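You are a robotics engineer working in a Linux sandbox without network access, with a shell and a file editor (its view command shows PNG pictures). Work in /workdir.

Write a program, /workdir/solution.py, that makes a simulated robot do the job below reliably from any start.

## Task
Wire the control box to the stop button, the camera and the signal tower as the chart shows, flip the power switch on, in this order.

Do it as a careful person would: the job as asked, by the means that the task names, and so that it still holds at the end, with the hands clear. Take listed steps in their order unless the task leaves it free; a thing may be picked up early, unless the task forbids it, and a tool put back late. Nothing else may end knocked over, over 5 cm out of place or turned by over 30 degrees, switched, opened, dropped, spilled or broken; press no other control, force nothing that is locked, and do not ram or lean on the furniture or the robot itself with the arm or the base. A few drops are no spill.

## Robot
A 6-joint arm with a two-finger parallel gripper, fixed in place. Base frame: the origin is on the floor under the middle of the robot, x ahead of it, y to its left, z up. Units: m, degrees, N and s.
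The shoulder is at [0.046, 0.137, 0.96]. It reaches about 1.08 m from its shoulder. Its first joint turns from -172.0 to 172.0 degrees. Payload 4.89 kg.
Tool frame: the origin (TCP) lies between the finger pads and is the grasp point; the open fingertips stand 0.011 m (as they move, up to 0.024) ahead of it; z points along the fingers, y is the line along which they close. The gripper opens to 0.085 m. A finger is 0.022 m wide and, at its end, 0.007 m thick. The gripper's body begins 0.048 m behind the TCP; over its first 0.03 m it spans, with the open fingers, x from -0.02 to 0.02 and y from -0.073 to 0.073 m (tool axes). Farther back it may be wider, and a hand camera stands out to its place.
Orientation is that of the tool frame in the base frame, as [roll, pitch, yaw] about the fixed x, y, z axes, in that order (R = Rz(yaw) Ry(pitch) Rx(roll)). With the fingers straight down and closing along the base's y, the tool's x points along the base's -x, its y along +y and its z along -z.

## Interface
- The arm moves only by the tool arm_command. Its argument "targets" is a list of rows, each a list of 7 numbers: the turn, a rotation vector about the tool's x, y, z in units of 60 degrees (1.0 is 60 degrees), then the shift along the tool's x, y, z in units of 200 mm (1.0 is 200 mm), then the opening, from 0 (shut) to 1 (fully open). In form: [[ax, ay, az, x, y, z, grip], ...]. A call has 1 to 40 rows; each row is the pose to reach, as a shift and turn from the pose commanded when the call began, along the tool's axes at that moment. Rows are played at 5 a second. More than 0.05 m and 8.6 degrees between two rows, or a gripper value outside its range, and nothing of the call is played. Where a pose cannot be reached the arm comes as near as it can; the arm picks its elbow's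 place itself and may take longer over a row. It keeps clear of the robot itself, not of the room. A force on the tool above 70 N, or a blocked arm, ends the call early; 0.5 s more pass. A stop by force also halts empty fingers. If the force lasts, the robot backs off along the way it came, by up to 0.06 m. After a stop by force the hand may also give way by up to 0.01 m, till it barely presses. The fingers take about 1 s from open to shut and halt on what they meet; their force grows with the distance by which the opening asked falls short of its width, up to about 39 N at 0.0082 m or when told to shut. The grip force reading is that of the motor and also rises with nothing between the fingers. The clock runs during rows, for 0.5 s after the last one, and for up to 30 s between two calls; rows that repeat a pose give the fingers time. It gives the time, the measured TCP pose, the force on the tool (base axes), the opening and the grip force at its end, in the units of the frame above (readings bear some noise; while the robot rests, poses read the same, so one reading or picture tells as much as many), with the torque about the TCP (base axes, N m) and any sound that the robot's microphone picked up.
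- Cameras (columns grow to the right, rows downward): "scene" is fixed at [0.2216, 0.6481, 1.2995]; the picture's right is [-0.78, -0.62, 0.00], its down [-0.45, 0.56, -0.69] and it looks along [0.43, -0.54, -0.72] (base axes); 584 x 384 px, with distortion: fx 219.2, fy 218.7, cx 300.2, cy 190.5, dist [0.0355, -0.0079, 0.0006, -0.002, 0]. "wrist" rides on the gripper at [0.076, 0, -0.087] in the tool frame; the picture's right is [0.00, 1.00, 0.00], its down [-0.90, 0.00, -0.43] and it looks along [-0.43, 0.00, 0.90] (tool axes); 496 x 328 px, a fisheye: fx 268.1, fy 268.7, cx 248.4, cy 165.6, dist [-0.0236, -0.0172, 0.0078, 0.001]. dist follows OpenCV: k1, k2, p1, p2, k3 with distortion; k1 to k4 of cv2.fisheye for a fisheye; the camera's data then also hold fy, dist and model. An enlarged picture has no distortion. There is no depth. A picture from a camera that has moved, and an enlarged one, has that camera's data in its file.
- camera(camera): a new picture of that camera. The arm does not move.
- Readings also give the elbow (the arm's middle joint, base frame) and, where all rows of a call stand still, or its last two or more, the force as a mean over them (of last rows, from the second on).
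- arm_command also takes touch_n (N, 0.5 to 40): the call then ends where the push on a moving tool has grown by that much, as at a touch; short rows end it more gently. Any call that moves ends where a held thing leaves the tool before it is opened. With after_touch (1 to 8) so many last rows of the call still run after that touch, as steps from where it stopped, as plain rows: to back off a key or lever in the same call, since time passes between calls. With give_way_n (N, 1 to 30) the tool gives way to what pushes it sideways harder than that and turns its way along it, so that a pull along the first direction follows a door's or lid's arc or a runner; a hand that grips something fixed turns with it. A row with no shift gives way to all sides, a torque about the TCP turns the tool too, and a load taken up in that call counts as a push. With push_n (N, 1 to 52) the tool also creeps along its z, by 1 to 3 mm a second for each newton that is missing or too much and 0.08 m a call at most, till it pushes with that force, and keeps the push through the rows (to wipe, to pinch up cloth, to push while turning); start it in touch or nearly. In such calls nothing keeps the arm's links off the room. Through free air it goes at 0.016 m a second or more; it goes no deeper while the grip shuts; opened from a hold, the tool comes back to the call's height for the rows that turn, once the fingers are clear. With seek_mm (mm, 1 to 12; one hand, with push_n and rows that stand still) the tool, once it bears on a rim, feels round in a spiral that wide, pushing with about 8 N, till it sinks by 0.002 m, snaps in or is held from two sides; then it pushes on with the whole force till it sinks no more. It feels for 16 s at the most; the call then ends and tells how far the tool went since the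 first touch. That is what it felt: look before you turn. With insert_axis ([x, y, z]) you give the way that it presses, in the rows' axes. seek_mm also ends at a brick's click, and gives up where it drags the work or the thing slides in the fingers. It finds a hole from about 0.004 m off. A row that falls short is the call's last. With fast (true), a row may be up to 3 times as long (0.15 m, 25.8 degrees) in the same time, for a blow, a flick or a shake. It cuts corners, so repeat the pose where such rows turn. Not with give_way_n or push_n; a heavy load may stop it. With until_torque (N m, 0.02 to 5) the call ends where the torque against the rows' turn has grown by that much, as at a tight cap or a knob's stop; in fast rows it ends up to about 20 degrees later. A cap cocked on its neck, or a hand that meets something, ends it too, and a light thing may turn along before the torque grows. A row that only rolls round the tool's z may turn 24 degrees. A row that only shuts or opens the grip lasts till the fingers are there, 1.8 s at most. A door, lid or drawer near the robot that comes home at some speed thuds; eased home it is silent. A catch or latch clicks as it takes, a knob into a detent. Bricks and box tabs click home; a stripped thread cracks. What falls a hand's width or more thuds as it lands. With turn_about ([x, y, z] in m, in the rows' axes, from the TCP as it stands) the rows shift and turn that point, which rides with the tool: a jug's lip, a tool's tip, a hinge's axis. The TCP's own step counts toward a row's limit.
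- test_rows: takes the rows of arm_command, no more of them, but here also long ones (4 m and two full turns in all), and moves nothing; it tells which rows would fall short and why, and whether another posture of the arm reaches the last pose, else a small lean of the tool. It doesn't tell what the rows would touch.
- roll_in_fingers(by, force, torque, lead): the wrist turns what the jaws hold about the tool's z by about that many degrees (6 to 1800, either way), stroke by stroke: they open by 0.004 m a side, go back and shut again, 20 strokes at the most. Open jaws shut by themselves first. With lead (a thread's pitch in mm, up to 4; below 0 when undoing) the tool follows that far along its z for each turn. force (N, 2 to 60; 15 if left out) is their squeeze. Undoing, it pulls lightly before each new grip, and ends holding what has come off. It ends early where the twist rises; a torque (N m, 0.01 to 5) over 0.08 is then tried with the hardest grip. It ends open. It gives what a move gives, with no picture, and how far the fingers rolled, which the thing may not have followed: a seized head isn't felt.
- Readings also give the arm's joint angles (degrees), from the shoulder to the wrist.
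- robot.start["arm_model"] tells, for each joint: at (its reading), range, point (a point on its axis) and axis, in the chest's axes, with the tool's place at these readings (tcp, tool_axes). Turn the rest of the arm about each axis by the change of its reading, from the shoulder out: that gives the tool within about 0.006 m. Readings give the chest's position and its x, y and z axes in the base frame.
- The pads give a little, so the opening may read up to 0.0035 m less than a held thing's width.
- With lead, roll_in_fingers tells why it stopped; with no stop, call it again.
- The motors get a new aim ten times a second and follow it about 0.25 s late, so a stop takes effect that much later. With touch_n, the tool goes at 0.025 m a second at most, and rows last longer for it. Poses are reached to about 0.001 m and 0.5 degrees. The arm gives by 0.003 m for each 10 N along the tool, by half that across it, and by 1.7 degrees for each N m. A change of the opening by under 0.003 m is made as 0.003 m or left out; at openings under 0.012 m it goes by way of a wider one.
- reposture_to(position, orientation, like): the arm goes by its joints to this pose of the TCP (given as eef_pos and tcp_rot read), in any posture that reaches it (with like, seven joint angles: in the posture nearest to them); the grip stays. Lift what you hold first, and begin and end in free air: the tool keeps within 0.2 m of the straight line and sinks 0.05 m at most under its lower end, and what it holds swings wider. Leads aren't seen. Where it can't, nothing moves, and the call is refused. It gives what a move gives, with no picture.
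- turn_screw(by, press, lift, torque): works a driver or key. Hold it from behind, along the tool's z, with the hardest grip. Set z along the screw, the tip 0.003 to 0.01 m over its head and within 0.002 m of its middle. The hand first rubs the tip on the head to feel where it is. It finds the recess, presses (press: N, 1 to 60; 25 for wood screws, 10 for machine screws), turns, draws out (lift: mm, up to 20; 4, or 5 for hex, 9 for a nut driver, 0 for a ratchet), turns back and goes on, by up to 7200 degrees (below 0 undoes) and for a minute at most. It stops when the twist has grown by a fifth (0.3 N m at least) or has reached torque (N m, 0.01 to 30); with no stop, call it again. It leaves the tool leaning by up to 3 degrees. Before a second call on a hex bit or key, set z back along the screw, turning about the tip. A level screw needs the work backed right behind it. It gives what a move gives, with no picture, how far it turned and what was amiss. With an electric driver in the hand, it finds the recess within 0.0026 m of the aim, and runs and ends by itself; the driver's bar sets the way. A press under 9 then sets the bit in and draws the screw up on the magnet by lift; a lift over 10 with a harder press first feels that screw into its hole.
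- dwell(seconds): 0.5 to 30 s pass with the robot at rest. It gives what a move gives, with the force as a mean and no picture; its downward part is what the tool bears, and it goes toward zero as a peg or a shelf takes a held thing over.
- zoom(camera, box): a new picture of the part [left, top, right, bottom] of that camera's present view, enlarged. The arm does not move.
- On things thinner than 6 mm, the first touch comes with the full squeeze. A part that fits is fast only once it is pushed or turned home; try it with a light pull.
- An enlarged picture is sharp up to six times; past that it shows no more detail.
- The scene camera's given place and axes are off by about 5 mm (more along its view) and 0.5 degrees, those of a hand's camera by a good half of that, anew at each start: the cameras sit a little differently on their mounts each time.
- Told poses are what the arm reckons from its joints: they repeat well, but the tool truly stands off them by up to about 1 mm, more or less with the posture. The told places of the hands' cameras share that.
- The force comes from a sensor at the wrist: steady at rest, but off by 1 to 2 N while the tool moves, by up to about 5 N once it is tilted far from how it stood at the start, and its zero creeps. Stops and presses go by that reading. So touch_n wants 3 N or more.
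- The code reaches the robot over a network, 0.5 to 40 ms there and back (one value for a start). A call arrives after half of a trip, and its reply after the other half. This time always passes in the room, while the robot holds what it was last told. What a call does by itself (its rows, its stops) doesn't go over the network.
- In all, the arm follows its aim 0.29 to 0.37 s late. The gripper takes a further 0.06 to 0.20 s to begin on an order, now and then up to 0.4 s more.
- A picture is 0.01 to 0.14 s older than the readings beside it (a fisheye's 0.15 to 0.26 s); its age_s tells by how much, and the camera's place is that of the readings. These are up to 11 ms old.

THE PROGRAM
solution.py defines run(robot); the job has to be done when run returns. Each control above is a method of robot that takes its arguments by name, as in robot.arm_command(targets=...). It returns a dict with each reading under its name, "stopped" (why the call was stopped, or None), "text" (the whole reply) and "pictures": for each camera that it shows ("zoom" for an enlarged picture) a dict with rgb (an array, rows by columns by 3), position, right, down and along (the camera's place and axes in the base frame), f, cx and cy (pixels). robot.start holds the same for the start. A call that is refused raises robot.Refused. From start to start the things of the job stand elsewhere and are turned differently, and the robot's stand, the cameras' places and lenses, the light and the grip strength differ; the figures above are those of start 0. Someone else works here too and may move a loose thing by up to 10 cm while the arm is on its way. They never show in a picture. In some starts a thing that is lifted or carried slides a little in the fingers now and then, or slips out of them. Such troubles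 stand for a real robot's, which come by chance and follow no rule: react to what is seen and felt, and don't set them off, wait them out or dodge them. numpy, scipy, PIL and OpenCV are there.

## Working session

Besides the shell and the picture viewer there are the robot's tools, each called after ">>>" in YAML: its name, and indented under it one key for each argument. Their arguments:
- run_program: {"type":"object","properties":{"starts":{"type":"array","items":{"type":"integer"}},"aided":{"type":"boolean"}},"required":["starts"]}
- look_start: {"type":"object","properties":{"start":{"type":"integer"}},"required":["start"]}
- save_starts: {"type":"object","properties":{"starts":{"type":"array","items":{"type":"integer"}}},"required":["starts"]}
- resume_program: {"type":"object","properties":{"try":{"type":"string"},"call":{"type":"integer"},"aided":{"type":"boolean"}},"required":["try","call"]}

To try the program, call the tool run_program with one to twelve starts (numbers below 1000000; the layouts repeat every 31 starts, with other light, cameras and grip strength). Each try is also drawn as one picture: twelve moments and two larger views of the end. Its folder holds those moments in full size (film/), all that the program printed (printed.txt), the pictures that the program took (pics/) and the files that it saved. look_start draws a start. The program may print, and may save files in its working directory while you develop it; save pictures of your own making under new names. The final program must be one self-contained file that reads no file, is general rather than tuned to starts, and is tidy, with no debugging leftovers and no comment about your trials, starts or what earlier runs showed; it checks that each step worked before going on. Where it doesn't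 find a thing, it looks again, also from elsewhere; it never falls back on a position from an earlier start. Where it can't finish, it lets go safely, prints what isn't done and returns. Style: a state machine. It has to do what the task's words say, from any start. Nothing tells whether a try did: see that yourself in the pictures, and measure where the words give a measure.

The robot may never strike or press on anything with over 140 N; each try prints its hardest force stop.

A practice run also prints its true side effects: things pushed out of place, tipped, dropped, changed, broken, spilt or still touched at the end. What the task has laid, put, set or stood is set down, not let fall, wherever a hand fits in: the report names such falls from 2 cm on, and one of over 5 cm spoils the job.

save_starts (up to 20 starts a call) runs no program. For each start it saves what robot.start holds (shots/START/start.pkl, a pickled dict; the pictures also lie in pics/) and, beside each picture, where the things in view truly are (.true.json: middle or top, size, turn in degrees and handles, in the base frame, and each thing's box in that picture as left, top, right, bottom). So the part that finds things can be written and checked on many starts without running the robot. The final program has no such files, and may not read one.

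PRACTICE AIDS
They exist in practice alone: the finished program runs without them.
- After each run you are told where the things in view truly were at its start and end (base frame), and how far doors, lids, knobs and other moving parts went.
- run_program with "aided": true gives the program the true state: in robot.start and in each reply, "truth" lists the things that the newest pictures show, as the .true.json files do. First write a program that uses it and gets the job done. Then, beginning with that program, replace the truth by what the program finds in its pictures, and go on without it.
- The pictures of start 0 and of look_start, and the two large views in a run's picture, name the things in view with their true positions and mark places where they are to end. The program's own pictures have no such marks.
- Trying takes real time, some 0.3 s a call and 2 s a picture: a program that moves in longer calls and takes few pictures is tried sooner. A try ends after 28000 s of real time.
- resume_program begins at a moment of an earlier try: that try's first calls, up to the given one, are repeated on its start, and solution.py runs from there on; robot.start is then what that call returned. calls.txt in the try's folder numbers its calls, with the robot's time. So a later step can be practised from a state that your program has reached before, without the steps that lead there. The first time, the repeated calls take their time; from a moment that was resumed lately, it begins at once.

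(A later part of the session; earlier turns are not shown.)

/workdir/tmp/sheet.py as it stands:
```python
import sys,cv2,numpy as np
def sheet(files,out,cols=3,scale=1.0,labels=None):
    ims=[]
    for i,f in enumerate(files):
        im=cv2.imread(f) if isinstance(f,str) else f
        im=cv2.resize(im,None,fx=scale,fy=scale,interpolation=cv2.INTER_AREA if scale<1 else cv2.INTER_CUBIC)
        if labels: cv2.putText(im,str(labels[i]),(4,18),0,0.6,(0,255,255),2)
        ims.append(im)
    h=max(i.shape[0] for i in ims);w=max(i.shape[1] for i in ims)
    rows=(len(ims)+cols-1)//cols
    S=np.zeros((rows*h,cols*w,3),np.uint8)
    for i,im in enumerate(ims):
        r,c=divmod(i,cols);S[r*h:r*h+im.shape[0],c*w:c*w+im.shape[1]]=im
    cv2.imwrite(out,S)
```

View /workdir/runs/014_start25/film.png

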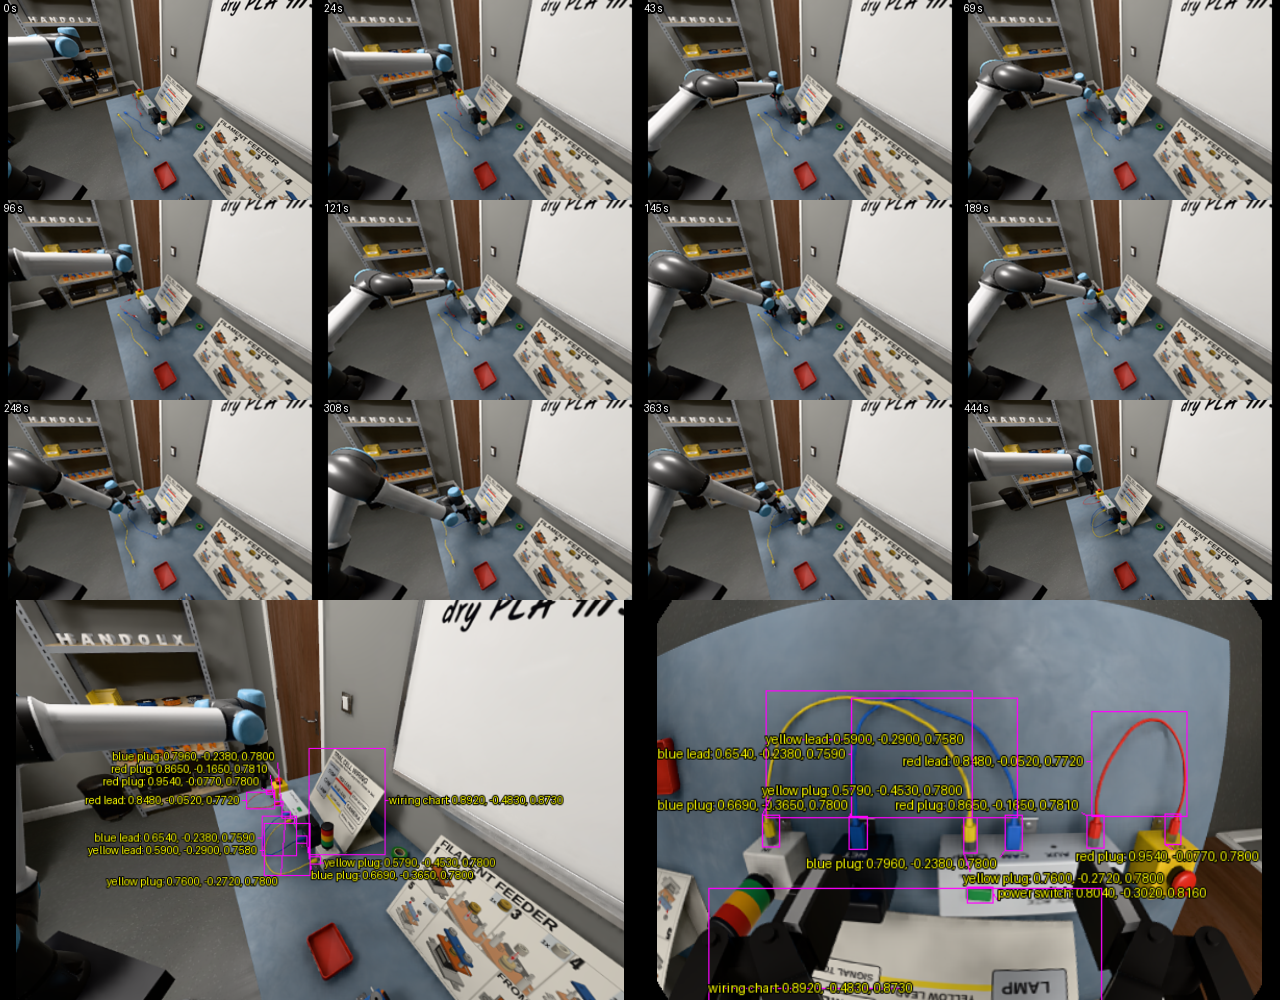

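```bash
cd /workdir && for s in 1 13 19; do echo == $s; grep -B14 -A8 SETBACK runs/014_start$s/log.txt | grep -v 'plug?' | cut -c1-260; done; echo == 25; grep -B14 -A8 SETBACK runs/014_start25/log.txt | grep -v 'plug?' | cut -c1-260
```

```text
== 1
   push 28.5 11.8 [ -1.1 -44.4   0.9]  TRUE-est [-10.9   0.2   1. ] dh=-4.0 tilt=85 pitch=-2.5
#147 t=263.3 rows=5 p=[0.5862, 0.6207, 0.8053] r=[-179.9, 15.0, -95.1] F=[-0.4, -48.95, 1.94] w=0.0159 j7=-46.9 el=73.1   
   push 32.5 14.5 [ -0.8 -47.7   2.4]  TRUE-est [-13.6   0.1   1.8] dh=-4.9 tilt=85 pitch=-2.7
#148 t=264.9 rows=5 p=[0.5862, 0.6276, 0.806] r=[180.0, 15.4, -94.5] F=[0.6, -41.04, 0.99] w=0.0159 j7=-47.2 el=72.1   
   push 36.5 21.6 [  0.2 -39.8   1.4]  TRUE-est [-20.7   1.    1. ] dh=-4.5 tilt=83 pitch=-2.3
#149 t=266.6 rows=5 p=[0.5862, 0.6278, 0.8061] r=[180.0, 14.9, -94.4] F=[-0.38, -50.32, 2.17] w=0.0159 j7=-47.2 el=71.7   
   push 40.5 21.6 [ -0.8 -49.1   2.6]  TRUE-est [-20.7   1.    1. ] dh=-4.6 tilt=83 pitch=-2.8
#150 t=268.3 rows=5 p=[0.5863, 0.6281, 0.8063] r=[180.0, 14.2, -94.4] F=[-3.18, -62.21, 3.42] w=0.0159 j7=-47.2 el=70.9   
   push 44.5 21.6 [ -3.6 -61.    3.9]  TRUE-est [-20.7   1.1   2. ] dh=-4.6 tilt=82 pitch=-3.5
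#151 t=272.1 rows=16 p=[0.5856, 0.5757, 0.8017] r=[-179.9, 17.7, -94.1] F=[0.55, -0.68, -0.74] w=0.0159 j7=-51.1 el=82.5   
STATE aim
#152 zoom
   fit blue 0.87 [139.6 -71.5  37.5] 89.3 moved [-10.6  -0.2  -2.6] TRUE-est [-9.9  0.7  4.8] dh=-4.3 tilt=86 pitch=-16.0
   held [ -9.8  -0.3 -22.2] -33.6 3.9 socket [-0.1  0.   0.7]
SETBACK aim the blue plug has shifted too far in the fingers
STATE recover
#153 t=273.6 rows=2 p=[0.5857, 0.5615, 0.8018] r=[-179.9, 17.7, -94.2] F=[0.5, -0.7, -0.7] w=0.0159 j7=-52.1 el=84.6   
#154 t=275.0 rows=2 p=[0.5857, 0.562, 0.783] r=[-179.9, 17.6, -94.2] F=[0.8, -0.7, -0.5] w=0.0159 j7=-52.1 el=84.8   
#155 t=277.0 rows=7 p=[0.5858, 0.5623, 0.77] r=[-179.9, 17.6, -94.1] F=[0.7, -1.0, 0.0] w=0.0159 j7=-52.1 el=84.9   
#156 t=278.9 rows=4 p=[0.5858, 0.5622, 0.7699] r=[-179.9, 17.6, -94.1] F=[0.48, -1.07, 0.35] w=0.0276 j7=-52.1 el=84.9   
#157 t=280.6 rows=4 p=[0.5858, 0.5623, 0.7699] r=[-179.9, 17.6, -94.1] F=[0.45, -1.05, 0.34] w=0.0375 j7=-52.1 el=84.9   
STATE look_over
#158 t=281.8 rows=3 p=[0.5858, 0.5618, 0.8304] r=[-179.9, 17.6, -94.1] F=[0.3, -0.7, -0.8] w=0.0375 j7=-52.1 el=83.9   
== 13
STATE hover_over_plug
#23 t=36.5 rows=1 p=[0.6757, 0.3336, 0.8298] r=[179.9, 0.0, -90.1] F=[0.3, 1.0, 0.0] w=0.0144 j7=-72.5 el=85.9   
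#24 t=39.9 rows=14 p=[0.7021, 0.4099, 0.8262] r=[-180.0, 20.1, -170.0] F=[0.37, -0.32, -0.36] w=0.0316 j7=13.2 el=89.3   
#25 zoom
   fit blue 0.97 [ 164.6 -182.     6.7] 3.4 moved [ 0.6 -0.2  0.2] TRUE-est [-4.2  0.5  4. ] dh=0.7 tilt=91 pitch=3.2
STATE take_plug
#26 t=41.1 rows=2 p=[0.7028, 0.4107, 0.7968] r=[-180.0, 20.0, -176.7] F=[1.0, 0.4, 0.8] w=0.0316 j7=20.3 el=88.7   
#27 t=42.5 rows=2 p=[0.7028, 0.4106, 0.7784] r=[-180.0, 20.0, -176.7] F=[0.3, -0.2, -0.4] w=0.0316 j7=20.3 el=88.8   
#28 t=44.9 rows=8 p=[0.7027, 0.4106, 0.7658] r=[-180.0, 20.0, -176.7] F=[0.8, 0.8, -0.1] w=0.0316 j7=20.3 el=88.8  stopped in row 8: the force on the tool changed by as much as was asked; the commanded pose now lies on the ro 
   short -0.8
#29 t=45.7 rows=1 p=[0.7028, 0.4106, 0.7658] r=[-180.0, 20.0, -176.7] F=[0.6, 0.9, 0.0] w=0.0316 j7=20.3 el=88.9   
#30 t=47.7 rows=4 p=[0.7027, 0.411, 0.7669] r=[-180.0, 20.0, -176.7] F=[0.54, 0.43, 0.06] w=0.016 j7=20.3 el=88.9   
STATE lay_plug
#31 t=52.8 rows=13 p=[0.7625, 0.4284, 0.8112] r=[-179.9, 19.8, -177.7] F=[0.1, 0.2, -0.7] w=0.0 j7=20.7 el=75.3  stopped in row 8: the held thing left the tool; the commanded pose is now the measured one 
SETBACK lay_plug stopped in row 8: the held thing left the tool; the commanded pose is now the measured one
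STATE recover
#32 t=54.6 rows=4 p=[0.7625, 0.4284, 0.8113] r=[-179.9, 19.8, -177.7] F=[0.08, 0.08, -0.48] w=0.01 j7=20.7 el=75.3   
STATE look_over
#33 t=55.5 rows=1 p=[0.7625, 0.4284, 0.8303] r=[-179.9, 19.8, -177.7] F=[-0.3, -0.3, -1.0] w=0.01 j7=20.7 el=74.9   
#34 t=59.3 rows=16 p=[0.5655, 0.481, 1.0258] r=[-179.9, -5.7, -90.2] F=[-0.39, 0.32, 0.52] w=0.0848 j7=-55.5 el=67.8   
#35 camera
== 19
   map ['OUT', 'STOP'] {'red': [], 'blue': [(-63, -121, 170), (342, -157, 0)], 'yellow': [(-45, -89, 150), (394, -235, -10)]}
STATE choose
STATE plan_grasp
STATE hover_over_plug
#112 t=222.6 rows=12 p=[0.4537, 0.5518, 0.8266] r=[179.9, 20.2, -30.1] F=[-0.09, 0.63, 0.39] w=0.0299 j7=-114.9 el=87.8   
#113 zoom
   fit yellow 0.94 [-47.5 -91.4   7.8] 155.6 moved [0.7 2.  0.4] TRUE-est [-0.9 -0.2  0. ] dh=-0.7 tilt=90 pitch=0.6
STATE take_plug
#114 t=223.9 rows=2 p=[0.4533, 0.5507, 0.7969] r=[179.9, 20.2, -24.2] F=[0.1, 0.2, 0.0] w=0.0299 j7=-120.7 el=87.1   
#115 t=225.3 rows=2 p=[0.4533, 0.5514, 0.7785] r=[179.9, 20.2, -24.2] F=[0.3, 0.2, 0.7] w=0.0299 j7=-120.6 el=87.4   
#116 t=227.1 rows=8 p=[0.453, 0.5517, 0.7718] r=[179.8, 20.2, -24.3] F=[0.3, 0.3, 1.2] w=0.0299 j7=-120.6 el=87.5  stopped in row 6: the force on the tool changed by as much as was asked; the commanded pose now lies on the ro 
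   short 4.9
SETBACK take_plug the fingers came down on something
STATE recover
#117 t=229.0 rows=4 p=[0.453, 0.5517, 0.7718] r=[179.8, 20.2, -24.3] F=[0.13, 0.2, 0.63] w=0.0399 j7=-120.6 el=87.5   
STATE look_over
#118 t=230.3 rows=3 p=[0.4529, 0.5507, 0.8302] r=[179.9, 20.1, -24.3] F=[0.1, 0.1, -0.5] w=0.0399 j7=-120.6 el=86.1   
#119 t=233.6 rows=13 p=[0.5139, 0.5327, 1.0261] r=[180.0, -5.5, -89.8] F=[-0.35, -0.19, -0.69] w=0.0852 j7=-50.1 el=67.0   
#120 camera
== 25
STATE take_plug
#37 t=68.7 rows=2 p=[0.8849, -0.0186, 0.7971] r=[179.9, 20.1, -152.8] F=[-0.5, -0.4, 2.2] w=0.0304 j7=-40.1 el=75.6   
#38 t=70.1 rows=2 p=[0.8845, -0.0188, 0.7786] r=[179.9, 20.1, -152.8] F=[-0.6, 0.4, 2.4] w=0.0304 j7=-40.1 el=75.9   
#39 t=72.6 rows=8 p=[0.8846, -0.0188, 0.7661] r=[179.9, 20.1, -152.8] F=[-0.7, -0.1, 2.9] w=0.0304 j7=-40.1 el=75.9  stopped in row 8: the force on the tool changed by as much as was asked; the commanded pose now lies on the ro 
   short -0.6
#40 t=73.4 rows=1 p=[0.8847, -0.0188, 0.7661] r=[179.9, 20.1, -152.8] F=[-0.8, 0.0, 2.4] w=0.0304 j7=-40.1 el=75.9   
#41 t=75.5 rows=4 p=[0.8848, -0.019, 0.7665] r=[179.9, 20.1, -152.8] F=[-0.71, -0.16, 2.91] w=0.0148 j7=-40.1 el=75.9   
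STATE carry_to_socket
#42 t=80.1 rows=14 p=[0.8912, -0.0159, 0.8102] r=[180.0, 19.3, 134.6] F=[-0.4, -0.6, -0.5] w=0.0148 j7=36.8 el=69.9   
#43 t=82.1 rows=7 p=[0.92, -0.0444, 0.7981] r=[-180.0, 19.3, 134.7] F=[-0.61, 0.1, -0.43] w=0.0148 j7=35.0 el=62.9   
STATE aim
#44 zoom
   fit red 0.87 [-265.8  -55.8   39.5] 90.8 moved [ 1.4  0.6 -0.1] TRUE-est [-1.  -0.3 -1.4] dh=179.3 tilt=89 pitch=18.1
   held [  1.1   0.6 -20.1] -1.2 0.9 socket [-0.1  0.   0.3]
SETBACK aim the red plug has shifted too far in the fingers
STATE recover
#45 t=84.2 rows=3 p=[0.8994, -0.0233, 0.7987] r=[-180.0, 19.3, 134.7] F=[-0.1, -0.5, -0.5] w=0.0148 j7=36.3 el=68.1   
#46 t=85.7 rows=3 p=[0.8997, -0.0235, 0.7768] r=[-180.0, 19.3, 134.7] F=[-0.1, -0.1, -0.3] w=0.0148 j7=36.3 el=68.4   
#47 t=87.9 rows=7 p=[0.8996, -0.0237, 0.7671] r=[-180.0, 19.3, 134.7] F=[0.1, 0.3, 0.7] w=0.0148 j7=36.3 el=68.4  stopped in row 7: the force on the tool changed by as much as was asked; the commanded pose now lies on the ro 
#48 t=89.8 rows=4 p=[0.8996, -0.0237, 0.7671] r=[179.9, 19.3, 134.7] F=[-0.1, 0.15, 0.35] w=0.0264 j7=36.3 el=68.4   
#49 t=91.4 rows=4 p=[0.8996, -0.0237, 0.7671] r=[179.9, 19.3, 134.7] F=[-0.12, 0.15, 0.3] w=0.0364 j7=36.3 el=68.4   
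STATE look_over
#50 t=92.7 rows=3 p=[0.8992, -0.0236, 0.8301] r=[179.9, 19.3, 134.7] F=[-0.7, -0.4, -0.3] w=0.0364 j7=36.3 el=67.5   
```

```bash
cd /workdir && cat tmp/rs.py; for s in 1 13 19 25; do echo == $s; grep -E 'held |rocker|snap' runs/014_start$s/log.txt | grep -v '^#' | cut -c1-150; done
```

```text
import sys,glob;sys.path[:0]=['/workdir/tmp']
from sheet import sheet
# rs.py kind run [from to]
kind,run=sys.argv[1:3]
fs=sorted(glob.glob(f'/workdir/runs/{run}/{kind}*.jpg'))
if len(sys.argv)>3: fs=[f for f in fs if int(sys.argv[3])<=int(f[-7:-4])<=int(sys.argv[4])]
sheet(fs,'/workdir/tmp/a.png',*((3,0.55) if kind=='map' else (6,0.5)))
== 1
   held [  3.5  -1.3 -24.6] -16.8 -1.3 socket [-0.3  0.   0.4]
   push 24.0 16.0 [ -0.5 -22.8   0.8] snap TRUE-est [-7.2  0.8  1.8] dh=3.0 tilt=87 pitch=-1.1
   held [ -1.   -1.  -20.1] -19.7 0.4 socket [-0.2  0.   0.8]
   push 16.0 9.9 [  0.3 -17.5   2.1] snap TRUE-est [-0.1  0.8 -0.7] dh=-0.7 tilt=89 pitch=-0.7
   held [ -0.6  -0.7 -21. ] -21.4 1.0 socket [-0.6  0.   0.6]
   push 16.0 13.6 [-0.2 -9.7 -1.2] snap TRUE-est [-0.7  0.5  0.4] dh=-0.9 tilt=91 pitch=-0.3
   held [  0.3  -0.2 -21.5] -19.8 1.8 socket [-0.   0.   0.6]
   held [  0.4   0.2 -21.9] -18.7 4.3 socket [-0.3  0.   0.5]
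   held [  1.    0.6 -22.9] -17.6 4.2 socket [-0.   0.   0.5]
   held [ -9.8  -0.3 -22.2] -33.6 3.9 socket [-0.1  0.   0.7]
   held [  0.8  -1.  -22.4] -19.6 -0.5 socket [-0.   0.   0.7]
   push 16.0 13.3 [ -1.2 -11.   -0.9] snap TRUE-est [-1.3  1.4 -0.3] dh=0.2 tilt=89 pitch=-0.3
   held [ -1.6  -0.6 -19.3] -18.1 0.5 socket [-0.3  0.   0.7]
   push 14.5 9.6 [  0.  -16.6   1.2] snap TRUE-est [-0.7  0.5 -0.7] dh=0.0 tilt=88 pitch=-0.4
   held [ -0.6  -0.7 -18.8] -19.9 -0.1 socket [-0.5  0.   0.8]
   push 13.0 9.4 [ -1.1 -15.7   1.5] snap TRUE-est [ 0.6  0.8 -1.2] dh=0.1 tilt=90 pitch=-0.5
   rocker -0.0038715223477686217 -0.0035715223477686547
== 13
SETBACK lay_plug stopped in row 8: the held thing left the tool; the commanded pose is now the measured one
   held [  0.8   0.6 -21.9] -19.9 0.4 socket [-0.4  0.   0.4]
   push 16.0 11.3 [ -2.1 -15.3   0.3] snap TRUE-est [-2.1  0.2  1.3] dh=0.2 tilt=87 pitch=-0.5
   held [ -1.4   0.7 -20.2] -18.6 -0.4 socket [-0.6  0.   0.4]
   push 17.0 9.7 [ -2.4 -22.    2.6] snap TRUE-est [0.7 0.2 0.3] dh=-0.9 tilt=88 pitch=-0.7
   held [  0.9   0.8 -23.2] -20.4 -0.1 socket [-1.   0.   0.6]
   push 20.0 15.4 [ -1.1 -14.4  -1. ] snap TRUE-est [-0.8  0.2  0.7] dh=0.2 tilt=90 pitch=-0.7
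   held [  0.1   0.9 -22.8] -18.5 0.2 socket [-0.6  0.   0.8]
   push 24.0 15.3 [ -3.2 -25.8   1.1] snap TRUE-est [-1.4  0.1  1.5] dh=-0.5 tilt=87 pitch=-0.9
   held [ -0.6   0.6 -20.2] -15.5 0.3 socket [-0.8  0.   0.4]
   push 22.5 10.2 [ -5.3 -32.3   0.8] snap TRUE-est [-0.1 -0.3 -0.2] dh=-1.6 tilt=86 pitch=-1.3
   held [  0.9   0.6 -21.5] -16.7 0.6 socket [-0.5  0.   0.8]
   push 16.0 10.6 [ -1.6 -18.9   2. ] snap TRUE-est [-0.9 -0.1 -0.3] dh=1.3 tilt=86 pitch=-0.7
   rocker -0.0038404102331949797 -0.0038404102331949797
== 19
   held [  0.6   1.7 -21.8] -19.3 0.5 socket [-0.9  0.   0.2]
   push 16.0 11.5 [  1.  -14.    2.8] snap TRUE-est [-2.2 -1.4 -0.7] dh=1.0 tilt=90 pitch=-0.9
   held [  0.3   1.5 -21.1] -18.9 -0.2 socket [-0.8  0.   0.4]
   push 16.0 10.1 [ -0.  -19.1   0.6] snap TRUE-est [-0.8 -1.6  0.8] dh=1.1 tilt=88 pitch=-0.8
   held [  1.2   1.6 -21.8] -21.1 0.8 socket [-0.7  0.   0.6]
   push 16.0 13.5 [ -1.2 -11.6   0.2] snap TRUE-est [-1.3 -1.5 -0.3] dh=-0.1 tilt=90 pitch=-0.3
   held [  1.1   2.  -22.3] -20.1 0.2 socket [-0.9  0.   0.3]
   push 20.0 14.6 [ -2.5 -14.9  -0.4] snap TRUE-est [-2.5 -1.9  0. ] dh=-0.0 tilt=89 pitch=-0.7
   held [  0.1   1.1 -20.1] -17.8 0.4 socket [-0.9  0.   0.2]
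   push 12.0 8.6 [ 1.2 -8.7 -0.2] snap TRUE-est [-0.4 -1.2  0.3] dh=0.2 tilt=87 pitch=-0.3
   held [ -1.5   1.3 -17.7] -19.9 -0.2 socket [-0.7  0.   0.4]
   push 11.5 7.2 [ -1.3 -10.2   1.7] snap TRUE-est [ 1.9 -1.6 -1.1] dh=0.2 tilt=91 pitch=-0.5
   rocker -0.0011643950384706836 -0.0038643950384707193
== 25
   held [  1.1   0.6 -20.1] -1.2 0.9 socket [-0.1  0.   0.3]
   held [  1.2  -0.2 -21. ] -16.3 -0.6 socket [-0.   0.   0.6]
   push 16.0 9.8 [  2.  -16.8   3. ] snap TRUE-est [-1.7  1.3 -0.5] dh=-177.8 tilt=86 pitch=-0.9
   held [  0.3   0.  -20.8] -18.2 -0.2 socket [-0.4  0.   0.4]
   push 12.0 8.6 [  0.4 -10.4   2.6] snap TRUE-est [-0.8  1.   0.1] dh=175.2 tilt=88 pitch=-0.5
   held [  1.3  -0.1 -22.4] -20.6 -0.6 socket [-0.7  0.   0.6]
   push 20.0 14.5 [  1.  -17.5   0.8] snap TRUE-est [-1.6  0.6 -0. ] dh=1.1 tilt=89 pitch=-0.8
   held [ -1.2   0.1 -22. ] -11.3 0.2 socket [-0.4  0.   0.4]
   held [ -4.1  -0.2 -23.2] -14.1 0.1 socket [-0.4  0.   0.4]
   held [ -3.2  -0.3 -23.3] -16.6 -0.6 socket [-0.4  0.   0.4]
   push 28.0 17.5 [  1.3 -31.7  -1.8] snap TRUE-est [-4.1  1.1  0.3] dh=0.4 tilt=88 pitch=-1.7
   held [  0.6  -0.1 -20.2] -18.2 0.1 socket [-0.4  0.   0.4]
   push 16.0 10.1 [  0.4 -16.8   2.5] snap TRUE-est [-0.4  1.4  0.2] dh=-0.2 tilt=88 pitch=-0.3
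   held [ -0.7  -0.1 -19.7] -20.1 -0.9 socket [-0.2  0.   0.3]
   push 17.0 9.7 [ -0.7 -21.7   2.9] snap TRUE-est [-0.   0.6 -0.8] dh=0.2 tilt=89 pitch=-1.1
   rocker -0.0007262736652630664 -0.003726273665263069
```

```bash
cd /workdir && awk '/^#1(2[0-9]|3[0-9]|4[0-9]|5[0-2]) /{p=1} /^#153 /{p=0} p' runs/014_start1/log.txt | grep -v 'plug?' | cut -c1-175; echo; echo == 25; grep -n 'held ' runs/014_start25/log.txt | sed -n 5,7p
```

```text
#120 t=222.2 rows=4 p=[0.5852, 0.6012, 0.8007] r=[-179.9, 19.9, -91.8] F=[0.17, -1.32, -0.83] w=0.0159 j7=-52.1 el=79.7   
   miss [ 0.3  0.  -0. ]
#121 t=223.9 rows=5 p=[0.5849, 0.6056, 0.8004] r=[-179.9, 19.9, -91.8] F=[0.64, -1.29, -0.15] w=0.0159 j7=-51.8 el=79.0   
   push 0.0 0.1 [0.5 0.  0.7]  TRUE-est [-0.1  0.4 -0.3] dh=-1.9 tilt=90 pitch=0.1
#122 t=225.5 rows=5 p=[0.5857, 0.6068, 0.8003] r=[-180.0, 19.6, -91.9] F=[-1.08, -7.36, 1.31] w=0.0159 j7=-51.7 el=78.5   
   push 4.0 1.2 [-1.2 -6.   2.1]  TRUE-est [-0.2  0.2 -0.2] dh=-1.8 tilt=90 pitch=-0.2
#123 t=227.0 rows=4 p=[0.5856, 0.607, 0.8006] r=[180.0, 19.2, -92.1] F=[-0.37, -14.27, 0.9] w=0.0159 j7=-51.4 el=78.2   
   push 6.5 1.2 [ -0.5 -13.    1.7]  TRUE-est [-0.3  0.1 -0.4] dh=-1.6 tilt=89 pitch=-0.6
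#124 t=228.5 rows=4 p=[0.5855, 0.607, 0.8009] r=[179.9, 18.9, -92.1] F=[-2.63, -21.66, 1.09] w=0.0159 j7=-51.4 el=77.8   
   push 9.0 1.1 [ -2.8 -20.3   1.9]  TRUE-est [-0.2 -0.  -0.6] dh=-1.7 tilt=89 pitch=-0.9
#125 t=231.1 rows=10 p=[0.5853, 0.576, 0.8003] r=[-179.9, 19.9, -91.8] F=[0.71, -0.54, -0.61] w=0.0159 j7=-53.8 el=83.5   
STATE aim
#126 zoom
   fit blue 0.89 [139.2 -60.7  39.7] 92.3 moved [ 0.3  0.3 -0.4] TRUE-est [-0.8 -0.7  0.1] dh=-4.3 tilt=90 pitch=1.2
   held [  0.4   0.2 -21.9] -18.7 4.3 socket [-0.3  0.   0.5]
STATE push_home
#127 t=232.7 rows=3 p=[0.5843, 0.5982, 0.7995] r=[-179.9, 18.6, -94.2] F=[0.9, -0.6, -1.2] w=0.0159 j7=-49.6 el=79.8   
#128 t=234.1 rows=4 p=[0.5847, 0.6017, 0.7994] r=[-179.9, 18.6, -94.2] F=[0.46, -1.17, -0.09] w=0.0159 j7=-49.4 el=79.3   
   miss [0.6 0.  0.1]
#129 t=235.8 rows=5 p=[0.5854, 0.6061, 0.7993] r=[180.0, 18.6, -94.2] F=[0.19, -0.85, -0.58] w=0.0159 j7=-49.1 el=78.5   
   push 0.0 0.4 [-0.3  0.3 -0.5]  TRUE-est [-1.4 -0.2 -0.6] dh=-3.9 tilt=89 pitch=-0.1
#130 t=237.4 rows=5 p=[0.5855, 0.6072, 0.7993] r=[-180.0, 18.3, -94.3] F=[-1.2, -7.57, 0.3] w=0.0159 j7=-49.0 el=78.0   
   push 4.0 1.4 [-1.7 -6.4  0.4]  TRUE-est [-0.4 -0.1  0.4] dh=-3.8 tilt=88 pitch=-0.4
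#131 t=238.9 rows=4 p=[0.5854, 0.6074, 0.7995] r=[-180.0, 17.9, -94.4] F=[-1.95, -15.38, 0.94] w=0.0159 j7=-48.8 el=77.7   
   push 6.5 1.4 [ -2.4 -14.2   1. ]  TRUE-est [-0.5 -0.2  0.3] dh=-3.7 tilt=88 pitch=-0.8
#132 t=240.4 rows=4 p=[0.5855, 0.6075, 0.7997] r=[179.9, 17.6, -94.5] F=[-3.5, -22.27, 1.82] w=0.0159 j7=-48.7 el=77.4   
   push 9.0 1.4 [ -3.9 -21.1   1.9]  TRUE-est [-0.5 -0.1  0.2] dh=-4.6 tilt=88 pitch=-1.1
#133 t=243.0 rows=10 p=[0.5851, 0.5758, 0.8006] r=[-179.9, 18.6, -94.2] F=[0.71, -0.5, -1.1] w=0.0159 j7=-51.1 el=83.2   
STATE aim
#134 zoom
   fit blue 0.88 [138.9 -60.5  39.1] 89.8 moved [ 0.9  0.4 -0.7] TRUE-est [-2.1 -0.9  0.7] dh=-3.8 tilt=89 pitch=0.9
   held [  1.    0.6 -22.9] -17.6 4.2 socket [-0.   0.   0.5]
STATE push_home
#135 t=244.5 rows=3 p=[0.5852, 0.597, 0.8037] r=[-179.8, 18.0, -94.2] F=[0.5, -1.0, -0.8] w=0.0159 j7=-49.6 el=79.5   
#136 t=245.9 rows=4 p=[0.5854, 0.6012, 0.8039] r=[-179.8, 18.0, -94.2] F=[0.44, -1.25, -0.44] w=0.0159 j7=-49.4 el=78.8   
   miss [ 0.5 -0.  -0.2]
#137 t=247.6 rows=5 p=[0.5856, 0.6055, 0.8037] r=[-179.8, 18.0, -94.2] F=[0.76, -0.99, -0.63] w=0.0159 j7=-49.1 el=78.1   
   push 0.0 0.5 [ 0.3  0.3 -0.2]  TRUE-est [-1.5 -0.3  0.8] dh=-3.8 tilt=88 pitch=0.3
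#138 t=249.3 rows=5 p=[0.586, 0.6076, 0.8041] r=[179.8, 17.5, -94.6] F=[1.38, -6.24, -0.11] w=0.0159 j7=-48.7 el=77.1   
   push 4.0 2.4 [ 0.9 -5.   0.3]  TRUE-est [-1.4 -1.1  0.5] dh=-4.5 tilt=88 pitch=-0.2
#139 t=250.9 rows=5 p=[0.586, 0.6077, 0.8044] r=[179.7, 17.1, -94.7] F=[0.02, -15.96, 1.19] w=0.0159 j7=-48.5 el=76.7   
   push 8.0 2.4 [ -0.4 -14.7   1.6]  TRUE-est [-1.4 -1.1  0.3] dh=-4.4 tilt=87 pitch=-0.6
#140 t=252.4 rows=4 p=[0.5862, 0.6081, 0.8046] r=[179.7, 16.6, -94.8] F=[-1.93, -25.35, 2.41] w=0.0159 j7=-48.4 el=76.3   
   push 10.5 2.6 [ -2.4 -24.1   2.8]  TRUE-est [-1.6 -0.9  1.2] dh=-4.3 tilt=87 pitch=-1.1
#141 t=253.9 rows=4 p=[0.5862, 0.6082, 0.8047] r=[179.9, 16.3, -94.5] F=[-3.87, -31.98, 3.75] w=0.0159 j7=-48.5 el=76.1   
   push 13.0 2.6 [ -4.3 -30.7   4.2]  TRUE-est [-1.6 -0.9  1.1] dh=-4.5 tilt=87 pitch=-1.4
#142 t=255.3 rows=4 p=[0.5861, 0.6084, 0.805] r=[179.9, 15.9, -94.7] F=[-3.4, -36.34, 3.29] w=0.0159 j7=-48.3 el=75.9   
   push 15.5 2.6 [ -3.8 -35.1   3.7]  TRUE-est [-1.6 -0.9  0.9] dh=-4.3 tilt=86 pitch=-1.8
#143 t=256.8 rows=4 p=[0.586, 0.6086, 0.8053] r=[179.9, 15.5, -94.8] F=[-4.88, -45.61, 4.34] w=0.0159 j7=-48.1 el=75.4   
   push 18.0 2.6 [ -5.3 -44.4   4.8]  TRUE-est [-1.7 -1.   0.7] dh=-4.2 tilt=86 pitch=-2.2
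#144 t=258.3 rows=4 p=[0.5861, 0.6101, 0.805] r=[-180.0, 15.2, -95.0] F=[-2.44, -47.57, 2.4] w=0.0159 j7=-47.8 el=75.0   
   push 20.5 4.0 [ -2.9 -46.3   2.8]  TRUE-est [-3.1 -0.9  1.1] dh=-4.0 tilt=86 pitch=-2.5
#145 t=260.0 rows=5 p=[0.5859, 0.6137, 0.8048] r=[-179.9, 15.1, -95.1] F=[-0.9, -49.32, 1.66] w=0.0159 j7=-47.4 el=74.4   
   push 24.5 7.6 [ -1.3 -48.1   2.1]  TRUE-est [-6.6 -1.1  1.3] dh=-3.9 tilt=86 pitch=-2.6
#146 t=261.6 rows=5 p=[0.5863, 0.6179, 0.8051] r=[-179.9, 15.2, -95.0] F=[-0.72, -45.65, 0.45] w=0.0159 j7=-47.2 el=73.7   
   push 28.5 11.8 [ -1.1 -44.4   0.9]  TRUE-est [-10.9   0.2   1. ] dh=-4.0 tilt=85 pitch=-2.5
#147 t=263.3 rows=5 p=[0.5862, 0.6207, 0.8053] r=[-179.9, 15.0, -95.1] F=[-0.4, -48.95, 1.94] w=0.0159 j7=-46.9 el=73.1   
   push 32.5 14.5 [ -0.8 -47.7   2.4]  TRUE-est [-13.6   0.1   1.8] dh=-4.9 tilt=85 pitch=-2.7
#148 t=264.9 rows=5 p=[0.5862, 0.6276, 0.806] r=[180.0, 15.4, -94.5] F=[0.6, -41.04, 0.99] w=0.0159 j7=-47.2 el=72.1   
   push 36.5 21.6 [  0.2 -39.8   1.4]  TRUE-est [-20.7   1.    1. ] dh=-4.5 tilt=83 pitch=-2.3
#149 t=266.6 rows=5 p=[0.5862, 0.6278, 0.8061] r=[180.0, 14.9, -94.4] F=[-0.38, -50.32, 2.17] w=0.0159 j7=-47.2 el=71.7   
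   push 40.5 21.6 [ -0.8 -49.1   2.6]  TRUE-est [-20.7   1.    1. ] dh=-4.6 tilt=83 pitch=-2.8
#150 t=268.3 rows=5 p=[0.5863, 0.6281, 0.8063] r=[180.0, 14.2, -94.4] F=[-3.18, -62.21, 3.42] w=0.0159 j7=-47.2 el=70.9   
   push 44.5 21.6 [ -3.6 -61.    3.9]  TRUE-est [-20.7   1.1   2. ] dh=-4.6 tilt=82 pitch=-3.5
#151 t=272.1 rows=16 p=[0.5856, 0.5757, 0.8017] r=[-179.9, 17.7, -94.1] F=[0.55, -0.68, -0.74] w=0.0159 j7=-51.1 el=82.5   
STATE aim
#152 zoom
   fit blue 0.87 [139.6 -71.5  37.5] 89.3 moved [-10.6  -0.2  -2.6] TRUE-est [-9.9  0.7  4.8] dh=-4.3 tilt=86 pitch=-16.0
   held [ -9.8  -0.3 -22.2] -33.6 3.9 socket [-0.1  0.   0.7]
SETBACK aim the blue plug has shifted too far in the fingers
STATE recover

== 25
324:   held [ -1.2   0.1 -22. ] -11.3 0.2 socket [-0.4  0.   0.4]
341:   held [ -4.1  -0.2 -23.2] -14.1 0.1 socket [-0.4  0.   0.4]
354:   held [ -3.2  -0.3 -23.3] -16.6 -0.6 socket [-0.4  0.   0.4]
```

```bash
cd /workdir && python3 tmp/rs.py fit 014_start1 && ls runs/014_start1
```

```text
calls.txt
film
film.png
fit025.jpg
fit039.jpg
fit047.jpg
fit060.jpg
fit064.jpg
fit072.jpg
fit083.jpg
fit087.jpg
fit095.jpg
fit106.jpg
fit110.jpg
fit118.jpg
fit126.jpg
fit134.jpg
fit152.jpg
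fit162.jpg
fit170.jpg
fit181.jpg
fit185.jpg
fit193.jpg
fit205.jpg
fit209.jpg
fit217.jpg
fit228.jpg
log.txt
map018.jpg
map022.jpg
map037.jpg
map062.jpg
map085.jpg
map108.jpg
map160.jpg
map183.jpg
map207.jpg
map230.jpg
pics
pics.pkl
printed.txt
solution.py
sv.pkl
```

View /workdir/tmp/a.png

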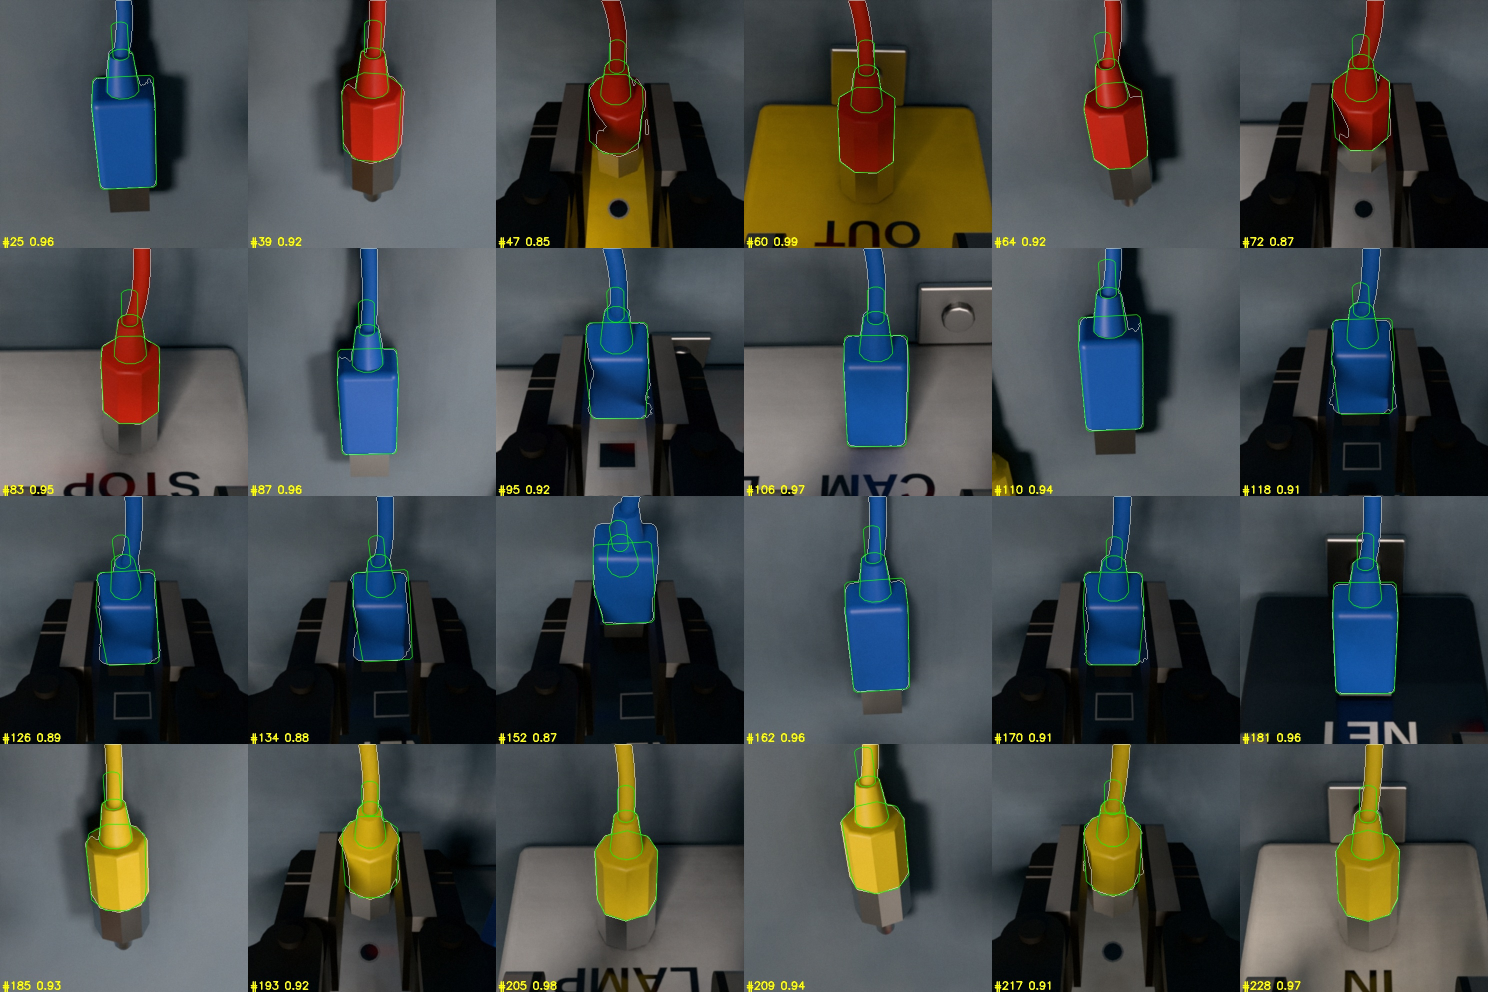

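```bash
cd /workdir && grep -v '^#' runs/014_start1/log.txt | grep -v 'plug?' | sed -n 18,42p | cut -c1-150; echo == 25;  sed -n 305,385p runs/014_start25/log.txt | grep -v '^#' | cut -c1-150; python3 tmp/rs.py map 014_start19
```

```text
STATE choose
STATE plan_grasp
STATE hover_over_plug
   fit red 0.92 [-258.9  -74.5    7.9] 179.1 moved [-5.1  0.5  0.5] TRUE-est [0.3 0.3 0.1] dh=0.9 tilt=90 pitch=-0.5
STATE take_plug
   short -0.5
STATE carry_to_socket
STATE aim
   fit red 0.85 [-264.3  -52.7   36.8] 88.7 moved [ 4.8 -1.3 -2.9] TRUE-est [-5.1  1.8  2.9] dh=1.4 tilt=90 pitch=3.6
   held [  3.5  -1.3 -24.6] -16.8 -1.3 socket [-0.3  0.   0.4]
STATE push_home
   miss [ 0.5 -0.  -0.2]
   push 0.0 -0.2 [-0.2 -0.1 -0.1]  TRUE-est [-4.1  1.3  2.5] dh=1.9 tilt=87 pitch=0.1
   push 4.0 4.1 [0.4 0.1 0.6]  TRUE-est [-4.4  0.9  2.7] dh=1.9 tilt=87 pitch=0.1
   push 8.0 6.1 [ 2.1 -6.6  0.2]  TRUE-est [-4.4  1.5  3. ] dh=1.1 tilt=84 pitch=-0.2
   push 12.0 7.9 [  2.2 -13.4   2.9]  TRUE-est [-4.2  1.8  3.1] dh=1.1 tilt=84 pitch=-0.5
   push 16.0 9.0 [  1.  -20.7   3.9]  TRUE-est [-5.2  0.8  3.1] dh=2.1 tilt=83 pitch=-0.8
   push 20.0 9.8 [  0.7 -29.7   2.4]  TRUE-est [-5.1  1.   2.4] dh=2.0 tilt=84 pitch=-1.5
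   push 24.0 16.0 [ -0.5 -22.8   0.8] snap TRUE-est [-7.2  0.8  1.8] dh=3.0 tilt=87 pitch=-1.1
STATE let_go_of_plug
   fit red 0.99 [-264.8  -17.6   40. ] 91.2 moved [ 0.7 -0.3  0.1] TRUE-est [-1.2  0.4  0.9] dh=0.8 tilt=88 pitch=0.1
STATE look_over
   map ['OUT'] {'red': [(22, -101, 9)], 'blue': [(-59, -163, 180), (342, -145, 0)], 'yellow': [(-123, -215, 180), (346, -195, -10)]}
STATE choose
STATE plan_grasp
== 25
STATE choose
STATE plan_grasp
STATE hover_over_plug
   fit blue 0.97 [282.5 -47.1   5.9] 28.8 moved [-5.4  1.8 -0.6] TRUE-est [-2.  -0.3  0.2] dh=0.4 tilt=90 pitch=-1.8
STATE take_plug
   short -0.2
STATE carry_to_socket
STATE aim
   fit blue 0.79 [139.9 -62.6  40.9] 90.2 moved [-1.3  0.1  1.1] TRUE-est [ 0.2  0.2 -2.2] dh=0.0 tilt=94 pitch=15.5
   held [ -1.2   0.1 -22. ] -11.3 0.2 socket [-0.4  0.   0.4]
STATE push_home
   miss [ 0.1 -0.  -0.1]
   push 0.0 -0.3 [ 0.1 -0.1 -0. ]  TRUE-est [-0.5  0.7 -2.5] dh=0.1 tilt=79 pitch=0.1
   push 4.0 1.6 [ 0.3 -6.6  1.6]  TRUE-est [-1.   0.8 -2.5] dh=-0.0 tilt=79 pitch=-0.3
   push 6.5 1.7 [  0.7 -13.9   3.2]  TRUE-est [-1.   0.7 -2.6] dh=-0.0 tilt=78 pitch=-0.7
   push 9.0 1.8 [  1.  -20.6   4.9]  TRUE-est [-1.1  0.8 -2.8] dh=-0.1 tilt=78 pitch=-1.1
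STATE aim
   fit blue 0.82 [140.  -64.4  38.1] 90.0 moved [-2.6 -0.3 -1.7] TRUE-est [ 2.4  1.  -0.9] dh=0.1 tilt=79 pitch=-2.7
   held [ -4.1  -0.2 -23.2] -14.1 0.1 socket [-0.4  0.   0.4]
STATE push_home
   miss [-0.5 -0.   0.3]
   push 0.0 -1.3 [ 0.7 -4.2  0.8]  TRUE-est [ 1.9  1.2 -0.6] dh=0.2 tilt=82 pitch=-0.2
   push 4.0 -1.3 [  3.1 -16.2   3.1]  TRUE-est [ 2.   1.1 -0.9] dh=0.1 tilt=81 pitch=-0.9
STATE aim
   fit blue 0.81 [140.1 -60.4  39.7] 89.4 moved [ 0.9 -0.1  0.2] TRUE-est [ 1.3  1.2 -0.5] dh=0.8 tilt=82 pitch=-2.5
   held [ -3.2  -0.3 -23.3] -16.6 -0.6 socket [-0.4  0.   0.4]
STATE push_home
   miss [-0.1 -0.  -0.6]
   push 0.0 -0.3 [-0.   0.3  0.3]  TRUE-est [ 1.7  1.4 -0.8] dh=0.3 tilt=84 pitch=0.2
   push 4.0 2.7 [ 0.2 -4.2  3.1]  TRUE-est [ 0.8  1.  -1. ] dh=0.3 tilt=84 pitch=0.1
   push 8.0 5.8 [-0.  -8.7  2.6]  TRUE-est [ 1.3  0.5 -0.8] dh=0.3 tilt=84 pitch=-0.1
   push 12.0 5.7 [  1.3 -17.8   3.3]  TRUE-est [ 2.   1.2 -1. ] dh=0.5 tilt=84 pitch=-0.7
   push 16.0 5.9 [  1.9 -31.4   5.6]  TRUE-est [ 1.9  1.1 -0.1] dh=0.5 tilt=83 pitch=-1.2
   push 20.0 6.1 [  0.8 -40.3   7. ]  TRUE-est [1.6 1.  0.1] dh=0.5 tilt=84 pitch=-1.9
   push 24.0 10.5 [  1.9 -40.    4.5]  TRUE-est [-1.4  0.8  0.4] dh=0.4 tilt=86 pitch=-2.1
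   push 28.0 17.5 [  1.3 -31.7  -1.8] snap TRUE-est [-4.1  1.1  0.3] dh=0.4 tilt=88 pitch=-1.7
STATE let_go_of_plug
   fit blue 0.97 [139.4 -17.6  40.1] 90.2 moved [ 0.9  0.5 -0.1] TRUE-est [-0.5  0.6 -0.1] dh=-0.0 tilt=89 pitch=-0.4
STATE look_over
   plug? yellow [ 0.394 -0.238] 0.0 1.25 [12, 1]
   plug? yellow [-0.072 -0.226] 180.0 1.25 [12, 1]
```

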